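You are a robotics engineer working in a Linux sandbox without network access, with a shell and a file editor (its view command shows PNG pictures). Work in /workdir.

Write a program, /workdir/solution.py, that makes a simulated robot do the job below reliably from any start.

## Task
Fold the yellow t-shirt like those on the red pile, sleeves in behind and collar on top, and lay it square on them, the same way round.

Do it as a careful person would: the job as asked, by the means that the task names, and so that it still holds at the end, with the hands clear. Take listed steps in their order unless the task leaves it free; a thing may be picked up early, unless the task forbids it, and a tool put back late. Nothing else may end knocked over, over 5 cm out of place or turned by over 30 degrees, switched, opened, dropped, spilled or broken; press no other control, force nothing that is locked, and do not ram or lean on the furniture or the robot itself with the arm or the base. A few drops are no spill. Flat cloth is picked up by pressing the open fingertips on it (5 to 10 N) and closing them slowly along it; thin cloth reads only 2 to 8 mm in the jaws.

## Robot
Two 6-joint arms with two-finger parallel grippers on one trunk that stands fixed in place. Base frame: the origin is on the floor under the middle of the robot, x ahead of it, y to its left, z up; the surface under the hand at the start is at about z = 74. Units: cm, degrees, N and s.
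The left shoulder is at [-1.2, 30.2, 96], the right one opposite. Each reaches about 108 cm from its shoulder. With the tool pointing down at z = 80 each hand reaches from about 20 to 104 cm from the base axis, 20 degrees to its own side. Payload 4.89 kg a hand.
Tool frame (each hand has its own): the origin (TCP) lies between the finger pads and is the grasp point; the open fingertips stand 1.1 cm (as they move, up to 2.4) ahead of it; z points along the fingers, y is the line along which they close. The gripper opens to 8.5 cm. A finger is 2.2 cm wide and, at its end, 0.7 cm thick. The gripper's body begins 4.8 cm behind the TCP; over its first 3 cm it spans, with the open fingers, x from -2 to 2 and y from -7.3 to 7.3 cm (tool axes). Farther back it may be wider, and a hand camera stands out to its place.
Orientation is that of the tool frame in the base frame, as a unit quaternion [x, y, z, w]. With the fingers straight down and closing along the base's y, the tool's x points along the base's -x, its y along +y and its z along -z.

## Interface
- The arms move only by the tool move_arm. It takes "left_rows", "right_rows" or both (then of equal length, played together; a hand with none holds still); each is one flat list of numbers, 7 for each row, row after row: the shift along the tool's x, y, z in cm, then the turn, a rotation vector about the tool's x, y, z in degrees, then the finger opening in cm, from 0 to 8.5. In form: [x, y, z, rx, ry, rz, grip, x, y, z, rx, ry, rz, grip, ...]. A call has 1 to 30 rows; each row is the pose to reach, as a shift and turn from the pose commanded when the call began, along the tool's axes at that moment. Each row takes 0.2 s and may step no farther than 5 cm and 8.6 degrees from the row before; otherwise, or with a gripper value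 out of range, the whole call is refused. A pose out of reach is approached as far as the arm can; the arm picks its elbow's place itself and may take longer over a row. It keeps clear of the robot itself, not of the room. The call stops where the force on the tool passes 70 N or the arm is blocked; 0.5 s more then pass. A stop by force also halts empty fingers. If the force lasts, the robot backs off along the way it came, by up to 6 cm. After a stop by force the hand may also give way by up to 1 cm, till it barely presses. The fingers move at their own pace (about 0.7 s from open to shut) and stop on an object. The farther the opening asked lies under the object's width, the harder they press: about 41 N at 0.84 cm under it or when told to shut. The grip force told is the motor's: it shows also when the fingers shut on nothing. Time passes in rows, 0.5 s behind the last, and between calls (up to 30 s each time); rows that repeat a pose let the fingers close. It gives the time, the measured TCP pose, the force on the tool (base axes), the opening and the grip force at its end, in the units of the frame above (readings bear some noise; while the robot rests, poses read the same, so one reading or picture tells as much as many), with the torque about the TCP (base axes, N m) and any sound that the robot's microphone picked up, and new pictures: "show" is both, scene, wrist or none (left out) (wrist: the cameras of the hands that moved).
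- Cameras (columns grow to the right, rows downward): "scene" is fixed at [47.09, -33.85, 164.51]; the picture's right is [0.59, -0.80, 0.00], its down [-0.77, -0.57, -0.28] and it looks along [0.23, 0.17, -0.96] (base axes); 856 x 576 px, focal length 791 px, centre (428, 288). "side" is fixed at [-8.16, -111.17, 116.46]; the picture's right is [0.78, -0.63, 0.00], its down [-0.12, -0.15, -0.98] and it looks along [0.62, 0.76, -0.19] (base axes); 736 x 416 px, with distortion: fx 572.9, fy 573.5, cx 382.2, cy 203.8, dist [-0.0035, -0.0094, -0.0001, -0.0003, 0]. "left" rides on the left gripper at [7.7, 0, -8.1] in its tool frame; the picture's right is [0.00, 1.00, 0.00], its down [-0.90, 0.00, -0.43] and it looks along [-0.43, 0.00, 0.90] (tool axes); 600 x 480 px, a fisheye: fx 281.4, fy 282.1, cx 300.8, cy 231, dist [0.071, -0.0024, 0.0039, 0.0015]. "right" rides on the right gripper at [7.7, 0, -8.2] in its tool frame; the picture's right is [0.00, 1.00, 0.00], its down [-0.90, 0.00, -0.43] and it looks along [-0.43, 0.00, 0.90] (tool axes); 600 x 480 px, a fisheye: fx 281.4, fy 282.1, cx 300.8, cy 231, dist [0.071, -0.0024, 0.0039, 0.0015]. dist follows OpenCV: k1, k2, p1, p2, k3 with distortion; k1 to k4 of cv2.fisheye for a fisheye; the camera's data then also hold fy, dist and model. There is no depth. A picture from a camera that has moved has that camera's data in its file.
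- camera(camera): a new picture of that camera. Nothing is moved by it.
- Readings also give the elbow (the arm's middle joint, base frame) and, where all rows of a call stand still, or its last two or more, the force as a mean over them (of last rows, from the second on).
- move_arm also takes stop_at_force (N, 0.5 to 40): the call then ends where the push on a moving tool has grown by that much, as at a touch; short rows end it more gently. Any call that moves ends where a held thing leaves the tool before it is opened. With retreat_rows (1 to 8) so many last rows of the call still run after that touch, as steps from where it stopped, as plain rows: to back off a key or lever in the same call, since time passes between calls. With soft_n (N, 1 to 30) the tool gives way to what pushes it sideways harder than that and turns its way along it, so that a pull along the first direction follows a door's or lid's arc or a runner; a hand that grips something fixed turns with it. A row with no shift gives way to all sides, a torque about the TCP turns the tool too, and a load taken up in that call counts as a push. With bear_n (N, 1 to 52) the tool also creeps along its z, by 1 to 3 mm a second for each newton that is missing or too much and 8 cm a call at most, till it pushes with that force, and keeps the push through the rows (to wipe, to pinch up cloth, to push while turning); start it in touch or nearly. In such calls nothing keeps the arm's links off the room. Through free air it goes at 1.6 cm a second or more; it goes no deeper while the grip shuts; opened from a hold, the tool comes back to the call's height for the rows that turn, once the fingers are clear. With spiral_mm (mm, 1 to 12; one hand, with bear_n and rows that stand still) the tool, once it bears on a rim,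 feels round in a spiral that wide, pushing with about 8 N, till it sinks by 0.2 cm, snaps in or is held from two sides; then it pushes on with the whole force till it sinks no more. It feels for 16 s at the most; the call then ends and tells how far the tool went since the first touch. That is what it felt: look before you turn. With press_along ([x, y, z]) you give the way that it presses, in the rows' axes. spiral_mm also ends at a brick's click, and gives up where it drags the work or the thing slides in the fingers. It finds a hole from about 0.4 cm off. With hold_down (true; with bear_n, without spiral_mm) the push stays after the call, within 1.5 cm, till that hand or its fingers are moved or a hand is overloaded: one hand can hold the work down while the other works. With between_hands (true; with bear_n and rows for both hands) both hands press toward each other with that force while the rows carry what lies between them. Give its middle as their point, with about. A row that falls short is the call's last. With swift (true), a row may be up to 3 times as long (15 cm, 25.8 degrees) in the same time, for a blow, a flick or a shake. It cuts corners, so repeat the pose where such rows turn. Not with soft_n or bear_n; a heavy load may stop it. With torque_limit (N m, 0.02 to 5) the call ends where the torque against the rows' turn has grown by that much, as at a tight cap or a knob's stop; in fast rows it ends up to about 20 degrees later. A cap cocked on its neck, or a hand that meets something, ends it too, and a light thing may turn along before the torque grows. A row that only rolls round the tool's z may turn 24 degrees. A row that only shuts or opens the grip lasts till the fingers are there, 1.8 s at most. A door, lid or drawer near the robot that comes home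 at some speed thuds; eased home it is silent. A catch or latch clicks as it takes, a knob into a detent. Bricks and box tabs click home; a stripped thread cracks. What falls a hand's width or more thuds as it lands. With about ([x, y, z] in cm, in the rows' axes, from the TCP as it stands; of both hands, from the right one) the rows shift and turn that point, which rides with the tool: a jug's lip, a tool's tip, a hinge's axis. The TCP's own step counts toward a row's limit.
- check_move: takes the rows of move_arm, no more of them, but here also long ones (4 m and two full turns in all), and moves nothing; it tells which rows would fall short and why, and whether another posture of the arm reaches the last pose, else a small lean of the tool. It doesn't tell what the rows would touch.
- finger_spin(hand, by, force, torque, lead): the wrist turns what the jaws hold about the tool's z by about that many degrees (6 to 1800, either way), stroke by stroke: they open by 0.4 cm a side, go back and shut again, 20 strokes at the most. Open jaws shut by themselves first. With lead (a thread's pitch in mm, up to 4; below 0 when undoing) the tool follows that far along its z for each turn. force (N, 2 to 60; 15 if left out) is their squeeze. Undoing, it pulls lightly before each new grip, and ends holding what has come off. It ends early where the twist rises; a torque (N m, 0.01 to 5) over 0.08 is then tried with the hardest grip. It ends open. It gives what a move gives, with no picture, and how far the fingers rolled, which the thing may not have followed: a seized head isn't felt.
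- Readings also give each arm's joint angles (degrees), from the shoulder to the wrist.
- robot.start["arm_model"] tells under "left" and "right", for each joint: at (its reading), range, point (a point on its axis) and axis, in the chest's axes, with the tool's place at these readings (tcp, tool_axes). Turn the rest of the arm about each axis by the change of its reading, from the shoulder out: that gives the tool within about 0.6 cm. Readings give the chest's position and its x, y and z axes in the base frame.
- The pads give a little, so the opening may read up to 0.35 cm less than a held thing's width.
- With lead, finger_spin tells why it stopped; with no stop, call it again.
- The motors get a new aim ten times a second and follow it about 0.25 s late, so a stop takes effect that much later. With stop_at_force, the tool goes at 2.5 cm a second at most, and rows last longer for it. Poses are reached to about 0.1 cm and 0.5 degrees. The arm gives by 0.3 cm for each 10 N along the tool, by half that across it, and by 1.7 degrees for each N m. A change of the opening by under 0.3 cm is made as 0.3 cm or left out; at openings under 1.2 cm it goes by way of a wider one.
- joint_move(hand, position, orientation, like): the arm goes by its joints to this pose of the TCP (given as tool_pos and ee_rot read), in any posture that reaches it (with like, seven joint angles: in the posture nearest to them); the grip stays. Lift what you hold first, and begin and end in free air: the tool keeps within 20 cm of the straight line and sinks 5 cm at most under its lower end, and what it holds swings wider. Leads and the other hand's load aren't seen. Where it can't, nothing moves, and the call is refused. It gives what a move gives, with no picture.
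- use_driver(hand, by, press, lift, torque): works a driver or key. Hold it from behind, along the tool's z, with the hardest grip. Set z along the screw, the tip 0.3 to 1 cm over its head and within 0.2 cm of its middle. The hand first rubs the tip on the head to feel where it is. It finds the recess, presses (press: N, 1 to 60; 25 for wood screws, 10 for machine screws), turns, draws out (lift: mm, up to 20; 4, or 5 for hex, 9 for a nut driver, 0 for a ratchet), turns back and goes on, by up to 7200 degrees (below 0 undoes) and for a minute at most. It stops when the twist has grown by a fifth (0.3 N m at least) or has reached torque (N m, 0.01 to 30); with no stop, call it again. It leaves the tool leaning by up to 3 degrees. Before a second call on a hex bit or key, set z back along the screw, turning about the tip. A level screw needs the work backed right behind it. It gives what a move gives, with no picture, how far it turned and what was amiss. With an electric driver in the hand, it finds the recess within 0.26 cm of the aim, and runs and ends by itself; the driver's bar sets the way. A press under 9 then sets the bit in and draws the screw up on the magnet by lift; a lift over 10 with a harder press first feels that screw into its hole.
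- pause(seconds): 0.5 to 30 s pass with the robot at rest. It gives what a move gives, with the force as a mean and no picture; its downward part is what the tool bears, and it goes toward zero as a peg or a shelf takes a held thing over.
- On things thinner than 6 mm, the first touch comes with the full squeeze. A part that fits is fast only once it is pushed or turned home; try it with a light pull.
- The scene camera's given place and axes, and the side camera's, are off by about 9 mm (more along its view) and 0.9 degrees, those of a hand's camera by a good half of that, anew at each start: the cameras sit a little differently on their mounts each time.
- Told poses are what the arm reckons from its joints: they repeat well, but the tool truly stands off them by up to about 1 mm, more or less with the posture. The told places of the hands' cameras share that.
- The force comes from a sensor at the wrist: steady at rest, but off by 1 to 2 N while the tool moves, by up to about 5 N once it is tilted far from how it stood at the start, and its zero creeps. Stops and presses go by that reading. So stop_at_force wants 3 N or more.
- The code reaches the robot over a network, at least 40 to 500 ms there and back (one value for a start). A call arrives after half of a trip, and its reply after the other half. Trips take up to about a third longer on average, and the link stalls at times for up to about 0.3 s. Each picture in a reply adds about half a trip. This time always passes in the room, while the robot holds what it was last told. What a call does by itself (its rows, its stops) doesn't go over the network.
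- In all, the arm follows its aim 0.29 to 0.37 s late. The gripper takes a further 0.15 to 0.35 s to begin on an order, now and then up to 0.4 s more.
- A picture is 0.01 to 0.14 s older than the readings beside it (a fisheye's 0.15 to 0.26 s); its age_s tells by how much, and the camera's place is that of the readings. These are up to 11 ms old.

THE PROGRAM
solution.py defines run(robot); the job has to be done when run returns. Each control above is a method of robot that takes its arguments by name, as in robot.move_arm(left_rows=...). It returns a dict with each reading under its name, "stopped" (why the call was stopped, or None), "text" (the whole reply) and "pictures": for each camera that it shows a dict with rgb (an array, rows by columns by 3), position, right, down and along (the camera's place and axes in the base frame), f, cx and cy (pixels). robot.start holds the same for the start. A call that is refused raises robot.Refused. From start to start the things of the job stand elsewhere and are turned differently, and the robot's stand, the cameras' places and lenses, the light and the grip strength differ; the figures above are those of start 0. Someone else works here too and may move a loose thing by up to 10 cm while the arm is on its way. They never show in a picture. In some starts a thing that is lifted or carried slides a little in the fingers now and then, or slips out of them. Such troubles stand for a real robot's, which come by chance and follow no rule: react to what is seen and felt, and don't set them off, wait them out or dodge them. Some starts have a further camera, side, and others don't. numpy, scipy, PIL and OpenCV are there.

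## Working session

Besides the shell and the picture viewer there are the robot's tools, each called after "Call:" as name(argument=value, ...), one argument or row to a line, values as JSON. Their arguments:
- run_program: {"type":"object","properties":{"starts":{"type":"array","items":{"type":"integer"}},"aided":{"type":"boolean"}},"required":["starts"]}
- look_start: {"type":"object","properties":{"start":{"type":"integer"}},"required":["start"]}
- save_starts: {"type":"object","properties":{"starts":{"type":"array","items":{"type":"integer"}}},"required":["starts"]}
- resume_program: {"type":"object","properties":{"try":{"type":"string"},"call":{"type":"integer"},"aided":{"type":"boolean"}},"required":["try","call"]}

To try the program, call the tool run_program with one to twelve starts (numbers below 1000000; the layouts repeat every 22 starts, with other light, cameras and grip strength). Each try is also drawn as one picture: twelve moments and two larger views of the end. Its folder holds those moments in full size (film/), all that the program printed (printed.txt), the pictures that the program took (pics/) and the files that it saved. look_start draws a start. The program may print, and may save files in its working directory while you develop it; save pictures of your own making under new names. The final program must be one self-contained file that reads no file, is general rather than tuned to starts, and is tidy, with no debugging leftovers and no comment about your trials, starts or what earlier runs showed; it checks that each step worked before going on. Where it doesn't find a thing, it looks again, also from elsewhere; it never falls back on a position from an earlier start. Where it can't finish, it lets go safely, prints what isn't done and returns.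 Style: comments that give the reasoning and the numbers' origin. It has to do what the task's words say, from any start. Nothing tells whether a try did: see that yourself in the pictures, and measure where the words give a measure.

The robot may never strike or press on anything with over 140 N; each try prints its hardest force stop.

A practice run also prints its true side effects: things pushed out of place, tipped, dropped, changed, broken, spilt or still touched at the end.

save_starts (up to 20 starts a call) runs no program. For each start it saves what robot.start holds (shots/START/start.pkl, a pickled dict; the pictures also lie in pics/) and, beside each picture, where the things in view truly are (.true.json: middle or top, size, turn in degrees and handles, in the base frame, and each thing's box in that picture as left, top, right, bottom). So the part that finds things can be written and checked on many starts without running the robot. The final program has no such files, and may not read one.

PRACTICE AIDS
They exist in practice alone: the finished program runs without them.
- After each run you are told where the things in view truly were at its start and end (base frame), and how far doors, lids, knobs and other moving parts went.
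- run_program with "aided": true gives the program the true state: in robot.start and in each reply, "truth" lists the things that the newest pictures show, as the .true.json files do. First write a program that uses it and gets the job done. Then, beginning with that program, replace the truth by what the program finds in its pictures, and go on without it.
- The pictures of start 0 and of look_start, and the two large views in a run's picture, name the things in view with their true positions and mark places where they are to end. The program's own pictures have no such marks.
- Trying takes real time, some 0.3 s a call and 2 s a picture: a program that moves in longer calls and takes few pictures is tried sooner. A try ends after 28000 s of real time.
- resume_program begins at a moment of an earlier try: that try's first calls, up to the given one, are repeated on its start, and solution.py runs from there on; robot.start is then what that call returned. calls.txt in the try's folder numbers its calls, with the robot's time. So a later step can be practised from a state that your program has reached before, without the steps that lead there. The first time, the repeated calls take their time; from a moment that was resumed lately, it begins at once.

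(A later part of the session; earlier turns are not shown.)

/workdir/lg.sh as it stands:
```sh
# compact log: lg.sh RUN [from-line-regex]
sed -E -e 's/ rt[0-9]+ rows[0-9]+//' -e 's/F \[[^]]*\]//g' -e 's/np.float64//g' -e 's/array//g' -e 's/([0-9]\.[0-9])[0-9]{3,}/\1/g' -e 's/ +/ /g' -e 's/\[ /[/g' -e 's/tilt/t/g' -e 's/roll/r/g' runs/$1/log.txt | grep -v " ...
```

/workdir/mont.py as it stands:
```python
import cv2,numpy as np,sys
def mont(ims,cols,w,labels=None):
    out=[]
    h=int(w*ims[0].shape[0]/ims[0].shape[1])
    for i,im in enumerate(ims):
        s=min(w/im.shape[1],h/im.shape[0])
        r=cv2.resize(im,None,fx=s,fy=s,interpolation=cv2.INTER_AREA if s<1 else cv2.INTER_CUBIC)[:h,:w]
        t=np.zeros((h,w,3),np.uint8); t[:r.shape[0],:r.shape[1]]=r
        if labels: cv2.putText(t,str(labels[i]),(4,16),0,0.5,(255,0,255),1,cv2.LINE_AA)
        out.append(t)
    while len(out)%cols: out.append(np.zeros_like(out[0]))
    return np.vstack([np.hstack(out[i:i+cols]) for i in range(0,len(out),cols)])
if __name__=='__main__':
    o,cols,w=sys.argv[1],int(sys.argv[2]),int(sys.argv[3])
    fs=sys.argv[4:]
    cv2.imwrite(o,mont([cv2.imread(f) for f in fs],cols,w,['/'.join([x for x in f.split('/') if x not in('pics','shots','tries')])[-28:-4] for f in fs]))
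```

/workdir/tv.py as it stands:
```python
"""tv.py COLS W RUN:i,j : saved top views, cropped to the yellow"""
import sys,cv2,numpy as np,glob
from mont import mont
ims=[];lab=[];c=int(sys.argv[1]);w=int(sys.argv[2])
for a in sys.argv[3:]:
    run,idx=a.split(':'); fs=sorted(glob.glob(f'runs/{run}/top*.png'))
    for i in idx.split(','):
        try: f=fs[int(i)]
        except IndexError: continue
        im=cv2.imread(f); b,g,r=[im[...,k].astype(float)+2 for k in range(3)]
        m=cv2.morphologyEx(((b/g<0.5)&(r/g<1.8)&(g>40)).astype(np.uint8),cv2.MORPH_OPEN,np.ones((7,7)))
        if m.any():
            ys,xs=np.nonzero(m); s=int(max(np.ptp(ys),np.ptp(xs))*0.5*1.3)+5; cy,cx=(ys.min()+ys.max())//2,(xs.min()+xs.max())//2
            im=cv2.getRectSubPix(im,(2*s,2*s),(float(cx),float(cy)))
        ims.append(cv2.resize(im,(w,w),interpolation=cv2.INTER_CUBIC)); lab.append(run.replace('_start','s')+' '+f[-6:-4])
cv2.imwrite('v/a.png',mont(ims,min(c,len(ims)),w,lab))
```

View /workdir/v/a.png

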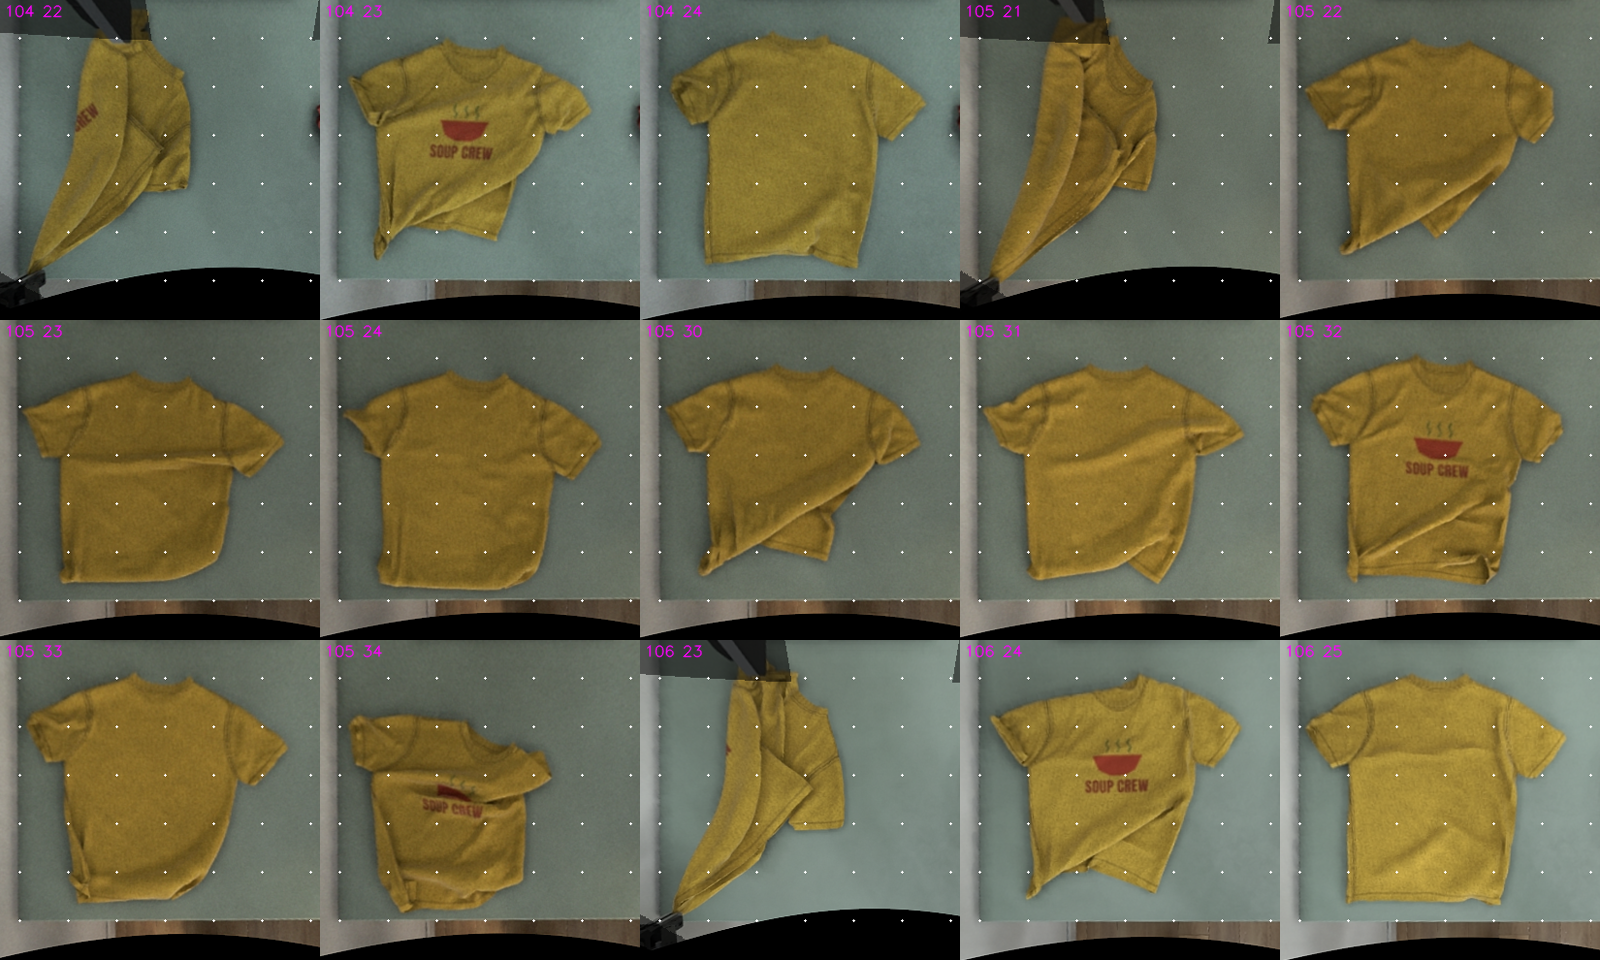

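```bash
cd /workdir && for s in 104 106; do sh lg.sh 049_start$s 170 | sed -n '/^t3[23]/,$p' | grep -v SHORT; done; python3 - <<'EOF'
import glob,cv2
for r in ('104','106'): print(len(glob.glob(f'runs/049_start{r}/top*.png')))
EOF
python3 tv.py 4 400 049_start104:-9,-8,-7,-6,-4,-3,-2,-1 049_start106:-9,-8,-7,-6,-4,-3,-2,-1
```

```text
t32.9 l [35.9 -34. 26.1] t0 r0 w8.51 r [73.8 28.4 4. ] t0 r4 w0.00 stopped in row 10 (right hand): the force on the tool changed by as much as was asked; the commanded po
t34.7 l [35.9 -34. 26.1] t0 r0 w8.51 r [73.8 28.4 14. ] t0 r4 w0.00 
t37.1 l [35.9 -34. 26.1] t0 r0 w8.51 r [66.8 34.4 28. ] t0 r-2 w8.51 
t39.8 l [36. -34. 26.1] t0 r0 w8.51 r [80.8 34.3 28.1] t0 r10 w8.51 
height 0.2 [73.7 28.5] [73.8 28.2]
t42.1 l [35.9 -34. 26.1] t0 r0 w8.51 r [73.7 34.5 28. ] t0 r3 w8.51 
pile 4.0 [73.7 28.3] 117.5 20.3 23.0
t46.2 l [36. -34. 26.] t0 r0 w8.51 r [35.1 26. 50. ] t0 r-33 w8.51 
follow [473.1 451.4] [0.5 0.5]
layout [15.5 -8. ] 68.2 3.5 {-1: (27.7), 1: (28.9)} {-1: (12.4), 1: (11.0)} False 349.0
t48.7 l [35.9 -34. 26. ] t0 r0 w8.51 r [35. 26.1 50. ] t0 r-33 w8.51 
follow [472.5 451.4] [0.5 0.5]
t52.1 l [35.9 -34. 26. ] t0 r0 w8.51 r [29.4 32.9 34. ] t0 r-33 w8.51 
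t55.6 l [35.9 -34. 26. ] t0 r0 w8.51 r [29.6 28. 4.9] t0 r-35 w0.00 
t58.6 l [36. -34. 26.] t0 r0 w8.51 r [29.6 28.1 2.1] t0 r-36 w0.00 stopped in row 10 (right hand): the force on the tool changed by as much as was asked; the commanded po
t60.3 l [35.9 -34. 26. ] t0 r0 w8.51 r [29.6 27.9 12. ] t0 r-35 w0.00 
t65.2 l [36. -34. 26.] t0 r0 w8.51 r [29.6 28. 1.9] t0 r-35 w0.39 
t68.3 l [36. -34. 26.] t0 r0 w8.51 r [29.7 28. 39.9] t0 r-35 w0.39 
t74.1 l [35.9 -34. 26. ] t0 r0 w8.51 r [23.8 3.5 63.1] t14 r6 w0.37 
t79.8 l [30.2 5.5 24.1] t5 r-4 w8.51 r [53.4 54.5 15. ] t0 r-11 w0.37 
trail [40.3 27.6] [-0.6 -0.8] 87.7 33.5
t83.7 l [35.9 -34. 25.8] t0 r-1 w8.51 r [50.3 44.9 3.8] t0 r-15 w0.37 
t86.7 l [35.9 -34. 25.8] t0 r-1 w8.51 r [50.4 44.9 11.5] t0 r-15 w2.48 
t89.5 l [36. -34. 26.1] t0 r-1 w8.51 r [40.3 27.5 16.1] t0 r-66 w8.51 
t98.1 l [36. -34. 26.1] t0 r-1 w8.51 r [40.2 28.5 0.2] t0 r-67 w0.39 
t105.3 l [36. -34. 26.] t0 r-1 w8.51 r [24.2 3.6 62.6] t14 r7 w0.37 
t111.0 l [30. 5.5 24. ] t5 r-4 w8.51 r [53. 54.7 14.9] t0 r-11 w0.37 
trail [33.1 12.7] [-0.1 -1. ] 81.5 48.7
t117.5 l [33.2 13.8 0.4] t14 r-9 w0.16 r [53. 54.6 15. ] t0 r-11 w0.37 
t121.7 l [37. 6. 41.9] t23 r0 w0.16 r [45.1 53.2 42.3] t17 r-7 w0.37 
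t126.0 l [16. 6.1 14.2] t9 r-12 w0.16 r [24.4 53. 14.3] t17 r-20 w8.51 
t129.4 l [16. 6.1 14.2] t9 r-12 w0.16 r [44.1 26. 34. ] t0 r-26 w8.51 
third [(([29. , 19.2]), 61, ([10.6, 15.2])), (([36.2, 19.3]), 71, ([17.6, 16.5])), (([36.7, 43.3]), 53, ([14. , 40.3]))]
t136.0 l [16. 6. 14.2] t9 r-12 w0.16 r [35.4 20.8 0.2] t0 r-130 w0.23 
t142.2 l [49.9 14.1 47.8] t50 r17 w0.16 r [59.8 48.2 53.5] t14 r-2 w0.23 
t147.6 l [12.5 6.1 2.9] t14 r-10 w0.12 r [5.2 41. 3.1] t26 r-41 w0.23 
TROUBLE the shirt slipped from the left hand 
t150.2 l [12.6 6.1 11.1] t14 r-10 w2.53 r [5.2 41. 3.1] t26 r-41 w0.23 
t160.7 l [36. -34. 26.1] t0 r-1 w2.53 r [18. 10. 3.] t0 r-52 w0.23 
t163.2 l [36. -34. 26.1] t0 r-1 w2.53 r [18. 10. 11.] t0 r-52 w2.55 
t167.0 l [36. -34. 26.] t0 r-1 w8.51 r [35. 26.1 50.1] t0 r-33 w8.51 
follow [472.6 452.1] [0.5 0.5]
layout [18.1 -14.2] 52.6 5.4 {-1: (17.6), 1: (28.7)} {-1: (17.5), 1: (7.4)} False 432.56
t170.7 l [36. -34. 26.] t0 r-1 w8.51 r [24.6 18. 26. ] t0 r-44 w8.51 
t173.3 l [36. -34. 26.] t0 r-1 w8.51 r [40.7 17.8 25.9] t0 r-32 w8.51 
tips [(([15.6, 6.5, 1.5]), 91), (([49.3, 14.2, 0.8]), 90), (([24.7, 5.5, 1.2]), 86), (([25.8, 22. , 1.5]), 46), (([38.8, 9. , 0.9]), 44)]
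t176.3 l [36. -33.9 25.9] t0 r0 w8.51 r [49.3 14.3 16. ] t0 r0 w8.51 
t184.8 l [36. -34. 26.] t0 r0 w8.51 r [48.4 14.9 0.2] t0 r0 w0.44 
t190.8 l [36. -34. 26.] t0 r-1 w8.51 r [23.9 4. 62.6] t14 r7 w0.37 
t196.6 l [30. 5.4 24. ] t5 r-4 w8.51 r [53.4 54.6 15. ] t0 r-11 w0.37 
trail [21.9 27.3] [-0.8 -0.6] 91.9 44.2
t206.1 l [36. -34. 26.] t0 r0 w8.51 r [24. 3.4 53.3] t0 r6 w0.32 
t211.2 l [30.2 5.5 24.1] t6 r-4 w8.51 r [48.9 46.3 15.1] t0 r-16 w0.32 
trail [30.5 8.8] [-0.4 -0.9] 68.6 44.4
t216.2 l [30.8 9.9 0.3] t3 r-25 w0.16 r [48.9 46.3 15.2] t0 r-16 w0.32 
t220.3 l [36.9 9.3 42. ] t29 r0 w0.16 r [44.4 51.9 42.2] t15 r-8 w0.32 
t225.9 l [16. 8.9 14.2] t11 r-12 w0.16 r [23.6 51.7 14.2] t14 r-21 w8.51 
t229.2 l [16.1 8.9 14.2] t11 r-12 w0.16 r [43.9 25.9 34. ] t0 r-26 w8.51 
third [(([35.7, 22.5]), 73, ([17. , 16.8])), (([34.2, 46.5]), 42, ([11.4, 40.1]))]
t231.4 l [18. 11.9 3.7] t12 r-11 w0.16 r [43.9 25.9 34. ] t0 r-26 w8.51 
t234.0 l [18. 11.9 11.9] t11 r-12 w2.48 r [43.9 25.9 34. ] t0 r-26 w8.51 
t238.0 l [36. -34. 26.] t0 r-1 w8.49 r [35.7 22.4 16. ] t0 r4 w8.51 
t243.7 l [36. -34. 26.] t0 r-1 w8.49 r [34.8 23.1 0.2] t0 r4 w0.32 
t250.0 l [36. -34. 26.] t0 r-1 w8.49 r [23.7 3.8 62.7] t14 r7 w0.32 
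t256.0 l [29.9 5.4 24.1] t5 r-4 w8.49 r [53.4 54.4 14.9] t0 r-11 w0.32 
trail [33.5 13. ] [-0.2 -1. ] 45.3 48.2
t265.2 l [33.7 14.3 0.4] t15 r-15 w0.37 r [53.4 54.4 14.9] t0 r-11 w0.32 
t269.5 l [37.1 6.6 41.9] t23 r0 w0.37 r [45.3 53.2 42.3] t17 r-7 w0.32 
t274.0 l [16.1 6.5 14.2] t8 r-11 w0.37 r [24.1 53.1 14.5] t18 r-20 w8.51 
t277.5 l [16.1 6.5 14.2] t8 r-11 w0.37 r [44. 26. 34.] t0 r-26 w8.51 
third [(([34. , 19.3]), 65, ([15.4, 15.7])), (([33.4, 43. ]), 51, ([10.7, 38.9]))]
t283.6 l [16.1 6.5 14.2] t8 r-11 w0.37 r [32.8 20.7 0.2] t0 r-119 w0.32 
t290.0 l [50. 14.1 47.8] t50 r17 w0.37 r [60.1 48.3 53.5] t14 r-2 w0.32 
t295.3 l [12.4 5.8 2.9] t15 r-11 w0.32 r [5.2 40.8 3.1] t26 r-41 w0.32 
t297.8 l [12.4 5.9 11.3] t14 r-10 w2.53 r [5.1 40.9 11.5] t26 r-47 w2.53 
t301.8 l [36.1 -34. 25.8] t0 r0 w8.51 r [35.2 25.8 49.9] t0 r-33 w8.51 
follow [473. 451.3] [0.5 0.5]
layout [23. 1.9] 84.9 0.7 {-1: (8.4), 1: (9.4)} {-1: (24.3), 1: (25.3)} True 1289.88
t312.6 l [31. 10.6 0.4] t6 r-8 w0.39 r [49.9 35.3 0.2] t0 r-23 w0.23 
t318.6 l [49.7 14.2 47.3] t50 r17 w0.37 r [59.8 48.3 53.7] t14 r-3 w0.23 
t324.0 l [12.6 5.9 2.8] t15 r-11 w0.37 r [5.2 41.1 3. ] t27 r-40 w0.23 
t326.9 l [12.5 5.9 11. ] t14 r-13 w2.48 r [5.2 41.1 11.5] t27 r-47 w2.53 
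t330.9 l [36. -34.2 25.9] t0 r-1 w8.51 r [34.9 26.1 50.2] t0 r-33 w8.51 
follow [473.1 451.9] [0.5 0.5]
layout [25.4 3.7] 85.9 0.3 {-1: (1.3), 1: (2.1)} {-1: (25.4), 1: (26.6)} False 1674.96
t341.6 l [39.3 5. 0.3] t0 r-2 w0.28 r [52.8 36.7 0.2] t0 r-19 w0.37 
fold {'left': (([40.2, 4.3]), ([0.1, 1. ])), 'right': (([53. , 36.5]), ([0.1, 1. ]))} {'left': (5.8), 'right': (14.9)} {'left': 0.0, 'right': (-0.0)} 8.0
t346.9 l [36.8 4.4 0.8] t0 r-3 w0.28 r [31.2 38. 0.7] t0 r-34 w0.23 
t349.8 l [32.6 4.7 8.6] t0 r-6 w2.48 r [27.1 38.3 8.5] t0 r-37 w2.53 
t353.5 l [35.9 -34. 26.1] t0 r-1 w8.51 r [35.2 26.1 50. ] t0 r-32 w8.51 
follow [473.1 451.6] [0.5 0.5]
layout [32.3 3.3] 85.1 {-1: (0.6)} {-1: (25.3)} {'left': (10.0), 'right': (9.5)} {'left': (9.2), 'right': (9.8)}
t364.2 l [17.9 5.6 0.7] t24 r-7 w0.28 r [11.5 39.9 0.5] t21 r-48 w0.39 
fold {'left': (([18. , 5.5]), ([-0.1, 1. ])), 'right': (([11.4, 40.1]), ([0.1, 1. ]))} {'left': (5.1), 'right': (12.4)} {'left': 0.0, 'right': (1.0)} 0.0
t368.2 l [28.3 4.8 1. ] t0 r0 w0.28 r [36.1 37. 0.9] t0 r-32 w0.39 
t371.3 l [32.5 4.3 8.8] t0 r2 w2.48 r [40.2 36.6 8.7] t0 r-30 w2.48 
t374.9 l [36. -33.9 26.1] t0 r-1 w8.51 r [35. 25.8 49.9] t0 r-33 w8.51 
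follow [472.9 451.6] [0.5 0.5]
strip [34.4 26.3] 86.3 20.2 47.4 0.6 -1.8
t385.9 l [26.4 4.8 0.5] t0 r-100 w0.39 r [40.1 4.1 0.4] t9 r47 w0.48 
half {'left': (([26.4, 4.6]), ([1. , -0.1])), 'right': (([40.3, 3.9]), ([-1. , 0.1]))} [33.8 17. ] {'left': (18.3), 'right': (18.2)}
t389.5 l [24.8 -18.5 19.6] t0 r-104 w0.37 r [38.9 -19.4 19.8] t8 r20 w0.39 
t393.7 l [27. 11.4 2.8] t8 r-100 w0.37 r [40.6 10.4 2.9] t8 r50 w0.39 
t396.4 l [27.3 16.8 11.3] t21 r-99 w2.48 r [40.9 15.7 11. ] t2 r54 w2.53 
t401.0 l [30.2 -48. 33.9] t0 r-11 w8.51 r [45. 15.1 30.1] t0 r-30 w8.51 
t404.1 l [30.1 -48. 33.9] t0 r-11 w8.51 r [73.7 34.4 27.9] t0 r3 w8.51 
pile 4.0 [73.8 28.4] 117.5 20.3 23.0
t408.7 l [30.1 -48. 33.9] t0 r-11 w8.51 r [26.1 9.8 36.3] t0 r-47 w8.51 
packet [33.6 6.8] 85.8 20.1 20.3 0.6 edge 0.2 4.0 16.2
t415.8 l [30.1 -48. 33.9] t0 r-11 w8.51 r [33.1 0.8 2.7] t73 r29 w8.51 
t419.4 l [30.1 -48. 33.9] t0 r-11 w8.51 r [33.1 0.8 2.7] t73 r29 w0.76 
t425.3 l [30.1 -48. 33.9] t0 r-11 w8.51 r [34.2 16. 21.2] t0 r47 w0.71 
t432.1 l [30.1 -48. 33.9] t0 r-11 w8.51 r [67.3 41. 24.5] t0 r-64 w0.69 
follow [380.1 354. ] [0.2 -0.2]
t436.6 l [30.1 -48. 33.9] t0 r-11 w8.51 r [76.6 23. 5.5] t46 r-42 w0.69 
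t440.1 l [30.1 -48. 33.9] t0 r-11 w8.51 r [81.7 13.3 16.1] t18 r-32 w2.99 
t443.9 l [30.1 -48. 33.9] t0 r-11 w8.51 r [73.7 34.4 29.9] t0 r4 w8.51 
final [-0.5 -0.7 -0.1 -0.1] -1.1 -0.2 0.1 1.5
t32.3 l [36. -34. 26.] t0 r-2 w8.51 r [75.2 23.1 14. ] t0 r5 w0.00 
t34.5 l [36. -34.1 26. ] t0 r-2 w8.51 r [68.1 29.2 28.2] t0 r-2 w8.47 
t36.9 l [36. -34. 26.] t0 r-2 w8.51 r [82.2 29.2 28.1] t0 r12 w8.47 
height 0.2 [75.1 23.1] [75.2 23. ]
t39.0 l [36. -34.1 26. ] t0 r-2 w8.51 r [75.2 29.1 28. ] t0 r4 w8.47 
pile 4.1 [75.1 23.1] 91.5 20.2 22.9
t42.9 l [36. -33.9 26. ] t0 r-2 w8.51 r [35. 25.7 50. ] t0 r-33 w8.47 
follow [471.9 446.2] [0.2 0.2]
layout [7.9 -7.8] 53.3 5.7 {-1: (29.0), 1: (28.8)} {-1: (10.5), 1: (13.1)} False 344.44
t45.1 l [36. -34. 26.] t0 r-2 w8.51 r [35. 26. 50.] t0 r-33 w8.47 
follow [470.4 446.9] [0.5 0.2]
t48.0 l [36. -34. 26.] t0 r-2 w8.51 r [33. 28.5 34. ] t0 r-34 w8.47 
t51.2 l [36. -34. 26.] t0 r-2 w8.51 r [32.7 22.4 5. ] t0 r-37 w0.00 
t54.2 l [36. -34. 26.] t0 r-2 w8.51 r [32.5 22.2 2. ] t0 r-37 w0.00 stopped in row 11 (right hand): the force on the tool changed by as much as was asked; the commanded p
t55.9 l [36. -34. 26.] t0 r-2 w8.51 r [32.7 22.2 12. ] t0 r-36 w0.00 
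t61.1 l [36. -34. 26.] t0 r-2 w8.51 r [32.5 22.1 1.8] t0 r-37 w0.40 
t64.1 l [36. -34. 26.] t0 r-2 w8.51 r [32.6 22.2 39.8] t0 r-37 w0.35 
t69.7 l [36. -34. 26.] t0 r-2 w8.51 r [24. 3.5 63.1] t14 r6 w0.35 
t75.3 l [30.2 5.5 24. ] t5 r-5 w8.51 r [52.9 54.5 14.8] t0 r-12 w0.35 
trail [37.2 31.1] [-0.8 -0.6] 75.9 31.7
t78.9 l [36.1 -34. 25.9] t0 r-1 w8.51 r [46.6 47.7 3.6] t0 r-18 w0.35 
t81.2 l [36.1 -34. 25.9] t0 r-1 w8.51 r [46.6 47.6 11.6] t0 r-18 w2.55 
t84.0 l [35.9 -34. 26. ] t0 r-2 w8.51 r [37.1 31.1 16. ] t0 r-81 w8.51 
t92.3 l [36. -34.1 26. ] t0 r-2 w8.51 r [36.5 32.1 0.2] t0 r-81 w0.48 
t100.6 l [36. -34. 26.] t0 r-2 w8.51 r [24. 3.6 63. ] t15 r6 w0.40 
t106.2 l [30.2 5.4 24. ] t5 r-5 w8.51 r [53.2 54.3 14.8] t0 r-12 w0.29 
trail [30.4 9.9] [-0.5 -0.9] 85.4 52.0
t115.2 l [30.8 11. 0.2] t9 r-30 w0.29 r [53.2 54.3 14.8] t0 r-12 w0.29 
t119.1 l [37.1 2.8 42. ] t18 r-1 w0.15 r [45.9 53.1 42.4] t17 r-8 w0.29 
t123.5 l [15.9 2.5 14.2] t9 r-13 w0.15 r [24.7 53.1 14.4] t18 r-20 w8.51 
t126.6 l [16. 2.5 14.2] t9 r-12 w0.15 r [44. 26.1 34.1] t0 r-26 w8.51 
third [(([28.9, 15.6]), 54, ([10.5, 15.1])), (([38. , 16.3]), 73, ([19.3, 17.3])), (([35.1, 40.6]), 48, ([12.3, 40.8]))]
t132.5 l [16. 2.5 14.2] t9 r-13 w0.15 r [36.9 17.8 0.2] t0 r-120 w0.35 
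t138.7 l [49.9 14.4 47.7] t50 r16 w0.15 r [59.6 48.3 53.6] t14 r-3 w0.33 
t143.8 l [12.5 6. 2.8] t14 r-11 w0.11 r [5.3 41.2 2.9] t27 r-41 w0.33 
TROUBLE the shirt slipped from the left hand 
t146.2 l [12.5 6. 11.1] t15 r-11 w2.53 r [5.3 41.1 2.8] t27 r-41 w0.33 
t156.4 l [36. -34. 26.] t0 r-1 w2.53 r [18.2 10. 2.9] t0 r-52 w0.33 
t159.0 l [36. -34. 26.] t0 r-1 w2.53 r [18.2 9.9 10.8] t0 r-52 w2.53 
t162.6 l [36. -34. 26.] t0 r-2 w8.47 r [35. 26. 50.1] t0 r-33 w8.51 
follow [470.9 447.9] [0.2 0.2]
layout [24.1 -16.2] 64.4 7.1 {-1: (19.7), 1: (27.0)} {-1: (12.1), 1: (7.9)} False 405.6
t166.0 l [36. -34. 26.] t0 r-2 w8.47 r [26. 17.1 26. ] t0 r-43 w8.51 
t168.3 l [36. -34. 26.] t0 r-2 w8.47 r [41.8 17.1 25.9] t0 r-33 w8.51 
tips [(([17.5, 9.1, 3.7]), 89), (([29. , 19.4, 0.9]), 70), (([39.5, 6. , 2.5]), 65), (([23.9, 5.2, 2.1]), 62), (([47.9, 24. , 1.8]), 56)]
t172.2 l [36. -34. 26.] t0 r-2 w8.47 r [25.3 20.8 16.1] t0 r26 w8.51 
t177.9 l [36. -34.1 26. ] t0 r-2 w8.47 r [29.8 19.1 0.2] t0 r28 w0.33 
t183.7 l [36. -34. 26.] t0 r-2 w8.47 r [24.3 4. 62.6] t14 r7 w0.33 
t189.3 l [29.9 5.5 24.2] t5 r-5 w8.47 r [53.2 54.4 14.8] t0 r-11 w0.33 
trail [42.1 10.2] [-0.5 -0.9] 98.1 47.8
t195.8 l [42.7 11.2 0.2] t12 r-23 w0.29 r [53.2 54.4 14.9] t0 r-11 w0.33 
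t199.8 l [36.9 7.1 42.1] t26 r0 w0.29 r [45.2 53.2 42.4] t18 r-8 w0.33 
t204.2 l [16. 6.9 14.2] t9 r-12 w0.29 r [24.2 53.1 14.3] t18 r-21 w8.51 
t207.3 l [16. 6.9 14.2] t9 r-12 w0.29 r [44. 26. 34.] t0 r-26 w8.51 
third [(([34.3, 16.3]), 79, ([16.5, 12.5]))]
t216.8 l [16. 6.8 14.2] t9 r-12 w0.29 r [33.1 17.3 0.2] t0 r-107 w0.35 
t223.1 l [50.2 14.1 47.9] t51 r16 w0.29 r [60. 48.3 53.5] t14 r-2 w0.33 
t228.3 l [12.3 5.7 2.7] t14 r-12 w0.24 r [5. 41.1 3. ] t26 r-41 w0.29 
t230.9 l [12.4 5.8 10.9] t15 r-11 w2.44 r [5.1 41.2 11.5] t30 r-48 w2.49 
t234.7 l [36.2 -34. 25.8] t0 r-1 w8.51 r [35.1 25.8 49.9] t0 r-33 w8.47 
follow [467.4 450.8] [1. 0.2]
layout [22.6 4.7] 72.0 4.3 {-1: (7.1), 1: (5.9)} {-1: (22.5), 1: (19.4)} True 1490.0
t237.3 l [36.2 -34. 25.8] t0 r-1 w8.51 r [26.2 24.5 49.4] t8 r-39 w8.47 
t239.5 l [36.2 -34. 25.8] t0 r-1 w8.51 r [37.9 27.6 49.9] t3 r-30 w8.47 
tips [(([44. , 7. , 0.7]), 95), (([34.4, 52.7, 1.3]), 76), (([26.9, 46.6, 0.3]), 67), (([12.9, 5.3, 0.6]), 66), (([34.2, 6.4, -0. ]), 64)]
t243.4 l [36. -34. 26.] t0 r-2 w8.51 r [44.1 7. 16.1] t0 r22 w8.47 
t249.0 l [36. -34. 26.] t0 r-2 w8.51 r [42.7 7.4 0.1] t0 r21 w0.35 
t254.9 l [36. -34. 26.] t0 r-2 w8.51 r [23.7 3.9 62.5] t14 r6 w0.35 
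t260.6 l [30.1 5.5 24.1] t5 r-5 w8.51 r [53. 54.5 14.9] t0 r-11 w0.33 
trail [28.1 15.3] [-0.2 -1. ] 86.8 48.7
t265.5 l [28.3 16.5 0.4] t21 r-16 w0.29 r [53. 54.5 14.9] t0 r-11 w0.33 
t269.5 l [36.9 6.2 42.1] t24 r0 w0.29 r [45.4 53.1 42.3] t18 r-8 w0.33 
t273.9 l [16.1 6. 14.1] t8 r-12 w0.29 r [24.3 53.2 14.3] t17 r-21 w8.51 
t277.0 l [16.1 6. 14.1] t8 r-12 w0.29 r [44.1 25.9 33.9] t0 r-26 w8.51 
third [(([28.5, 18.8]), 52, ([10. , 14.8])), (([37.3, 19.6]), 70, ([18.5, 17.1])), (([34.3, 43.4]), 57, ([11.5, 40. ]))]
t282.9 l [16.1 6. 14.1] t8 r-12 w0.29 r [36.2 20.8 0.2] t0 r-114 w0.33 
t289.0 l [50. 14. 47.9] t51 r16 w0.29 r [59.8 48.2 53.7] t14 r-3 w0.33 
t294.5 l [12.3 5.9 3. ] t15 r-11 w0.29 r [5.2 41.1 3. ] t26 r-41 w0.33 
t297.1 l [12.3 5.9 11.2] t15 r-11 w2.49 r [5.2 41.1 11.5] t30 r-48 w2.53 
t301.0 l [36.1 -34. 26. ] t0 r-1 w8.51 r [35. 25.9 49.9] t0 r-33 w8.51 
follow [471.8 447.2] [0.2 0.2]
layout [26.6 2.9] 87.5 2.4 {-1: (6.9), 1: (6.6)} {-1: (25.7), 1: (25.3)} True 1406.96
t311.6 l [34.9 8. 0.2] t3 r-4 w0.40 r [52. 39.9 0.2] t0 r-18 w0.44 
t317.2 l [49.9 14.2 47.4] t50 r16 w0.40 r [59.6 48.4 53.7] t14 r-3 w0.44 
t322.5 l [12.4 5.9 2.8] t14 r-11 w0.40 r [5.5 41.1 2.7] t26 r-41 w0.44 
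t325.4 l [12.5 5.9 11.1] t14 r-11 w2.49 r [5.6 41.1 11.1] t26 r-47 w2.53 
t329.1 l [36.2 -34. 25.9] t0 r-1 w8.51 r [35.1 26. 50. ] t0 r-33 w8.51 
follow [471.1 447.4] [0.5 0.2]
layout [26. 3.6] 87.0 0.5 {-1: (0.4), 1: (1.1)} {-1: (26.2), 1: (26.6)} False 1691.84
t339.6 l [39.9 5.7 0.2] t0 r-1 w0.40 r [52.9 37.7 0.2] t0 r-18 w0.40 
fold {'left': (([40.9, 4.5]), ([0.1, 1. ])), 'right': (([53.1, 37.6]), ([0.1, 1. ]))} {'left': (5.8), 'right': (14.9)} {'left': 0.0, 'right': (0.6)} 8.0
t344.6 l [37.3 4.6 0.8] t0 r-3 w0.35 r [31.2 38. 0.7] t0 r-34 w0.24 
t347.3 l [33.1 4.8 8.7] t0 r-6 w2.49 r [27. 38.3 8.6] t0 r-36 w2.53 
t350.7 l [36.1 -34. 26. ] t0 r-2 w8.51 r [35.1 25.9 50. ] t0 r-33 w8.47 
follow [470.8 447.2] [0.2 0.2]
layout [33.7 2.4] 87.0 {-1: (0.3)} {-1: (26.0)} {'left': (9.6), 'right': (9.2)} {'left': (9.2), 'right': (9.8)}
t361.2 l [19.1 4.5 0.2] t0 r-15 w0.40 r [11.1 38.2 0.6] t21 r-47 w0.40 
fold {'left': (([19.1, 4.5]), ([0.1, 1. ])), 'right': (([10.8, 38.2]), ([0.1, 1. ]))} {'left': (5.2), 'right': (13.0)} {'left': 0.0, 'right': (0.2)} 0.0
t365.0 l [29.5 3.9 0.8] t0 r-8 w0.40 r [36.8 36.7 0.8] t0 r-30 w0.40 
t367.8 l [33.7 3.6 8.7] t0 r-5 w2.49 r [41. 36.5 8.6] t0 r-27 w2.49 
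t371.2 l [35.9 -34. 26. ] t0 r-2 w8.47 r [35. 25.8 50. ] t0 r-33 w8.51 
follow [472.1 447.2] [0.2 0.2]
strip [34.4 25.7] 86.6 19.9 47.4 0.6 -1.4
t378.7 l [26.6 4.1 0.4] t0 r-101 w0.68 r [41. 4.1 0.3] t6 r46 w0.40 
half {'left': (([26.5, 3.9]), ([1. , -0.1])), 'right': (([41. , 3.8]), ([-1. , 0.1]))} [33.9 16.9] {'left': (18.6), 'right': (17.8)}
t382.1 l [25.3 -18.8 19.7] t0 r-104 w0.55 r [39.7 -19.1 19.7] t5 r21 w0.40 
t386.1 l [26.8 11.7 3. ] t8 r-99 w0.55 r [41.4 10.1 3. ] t6 r51 w0.35 
t388.9 l [27.2 17.1 11.4] t24 r-99 w2.49 r [41.7 15.6 11. ] t0 r52 w2.49 
t393.4 l [30. -48. 34.] t0 r-13 w8.47 r [45.1 15. 30. ] t0 r-31 w8.51 
t396.3 l [30. -47.9 34.1] t0 r-13 w8.47 r [75.1 29. 27.9] t0 r5 w8.51 
pile 4.1 [75.1 23.1] 91.3 20.2 22.9
t400.8 l [30. -48. 34.1] t0 r-13 w8.47 r [26. 10. 35.7] t0 r-48 w8.51 
packet [33.1 6.9] 86.2 19.8 22.0 0.3 edge -0.0 4.5 17.5
t407.6 l [29.9 -48. 34.1] t0 r-13 w8.47 r [32.6 0.4 2.7] t73 r28 w8.51 
t409.6 l [29.9 -48. 34.1] t0 r-13 w8.47 r [32.6 0.4 2.7] t73 r28 w0.77 
t415.1 l [29.9 -48. 34.1] t0 r-13 w8.47 r [33.8 17. 22.8] t0 r47 w0.73 
t423.3 l [29.9 -48. 34.1] t0 r-13 w8.47 r [74.8 37.1 25.6] t0 r-84 w0.73 
follow [365.9 339.6] [0.2 0. ]
t427.8 l [29.9 -48. 34.1] t0 r-13 w8.47 r [75.2 15.5 5.7] t24 r-79 w0.73 
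t431.0 l [29.9 -48. 34.1] t0 r-13 w8.47 r [75.6 6.2 16.1] t1 r-78 w3.04 
t434.7 l [29.9 -48. 34.1] t0 r-13 w8.47 r [75.1 29.1 30. ] t0 r4 w8.51 
final [-0.1 -0.5 1. -0.4] -0.5 0.5 0.8 1.0
32
33
```

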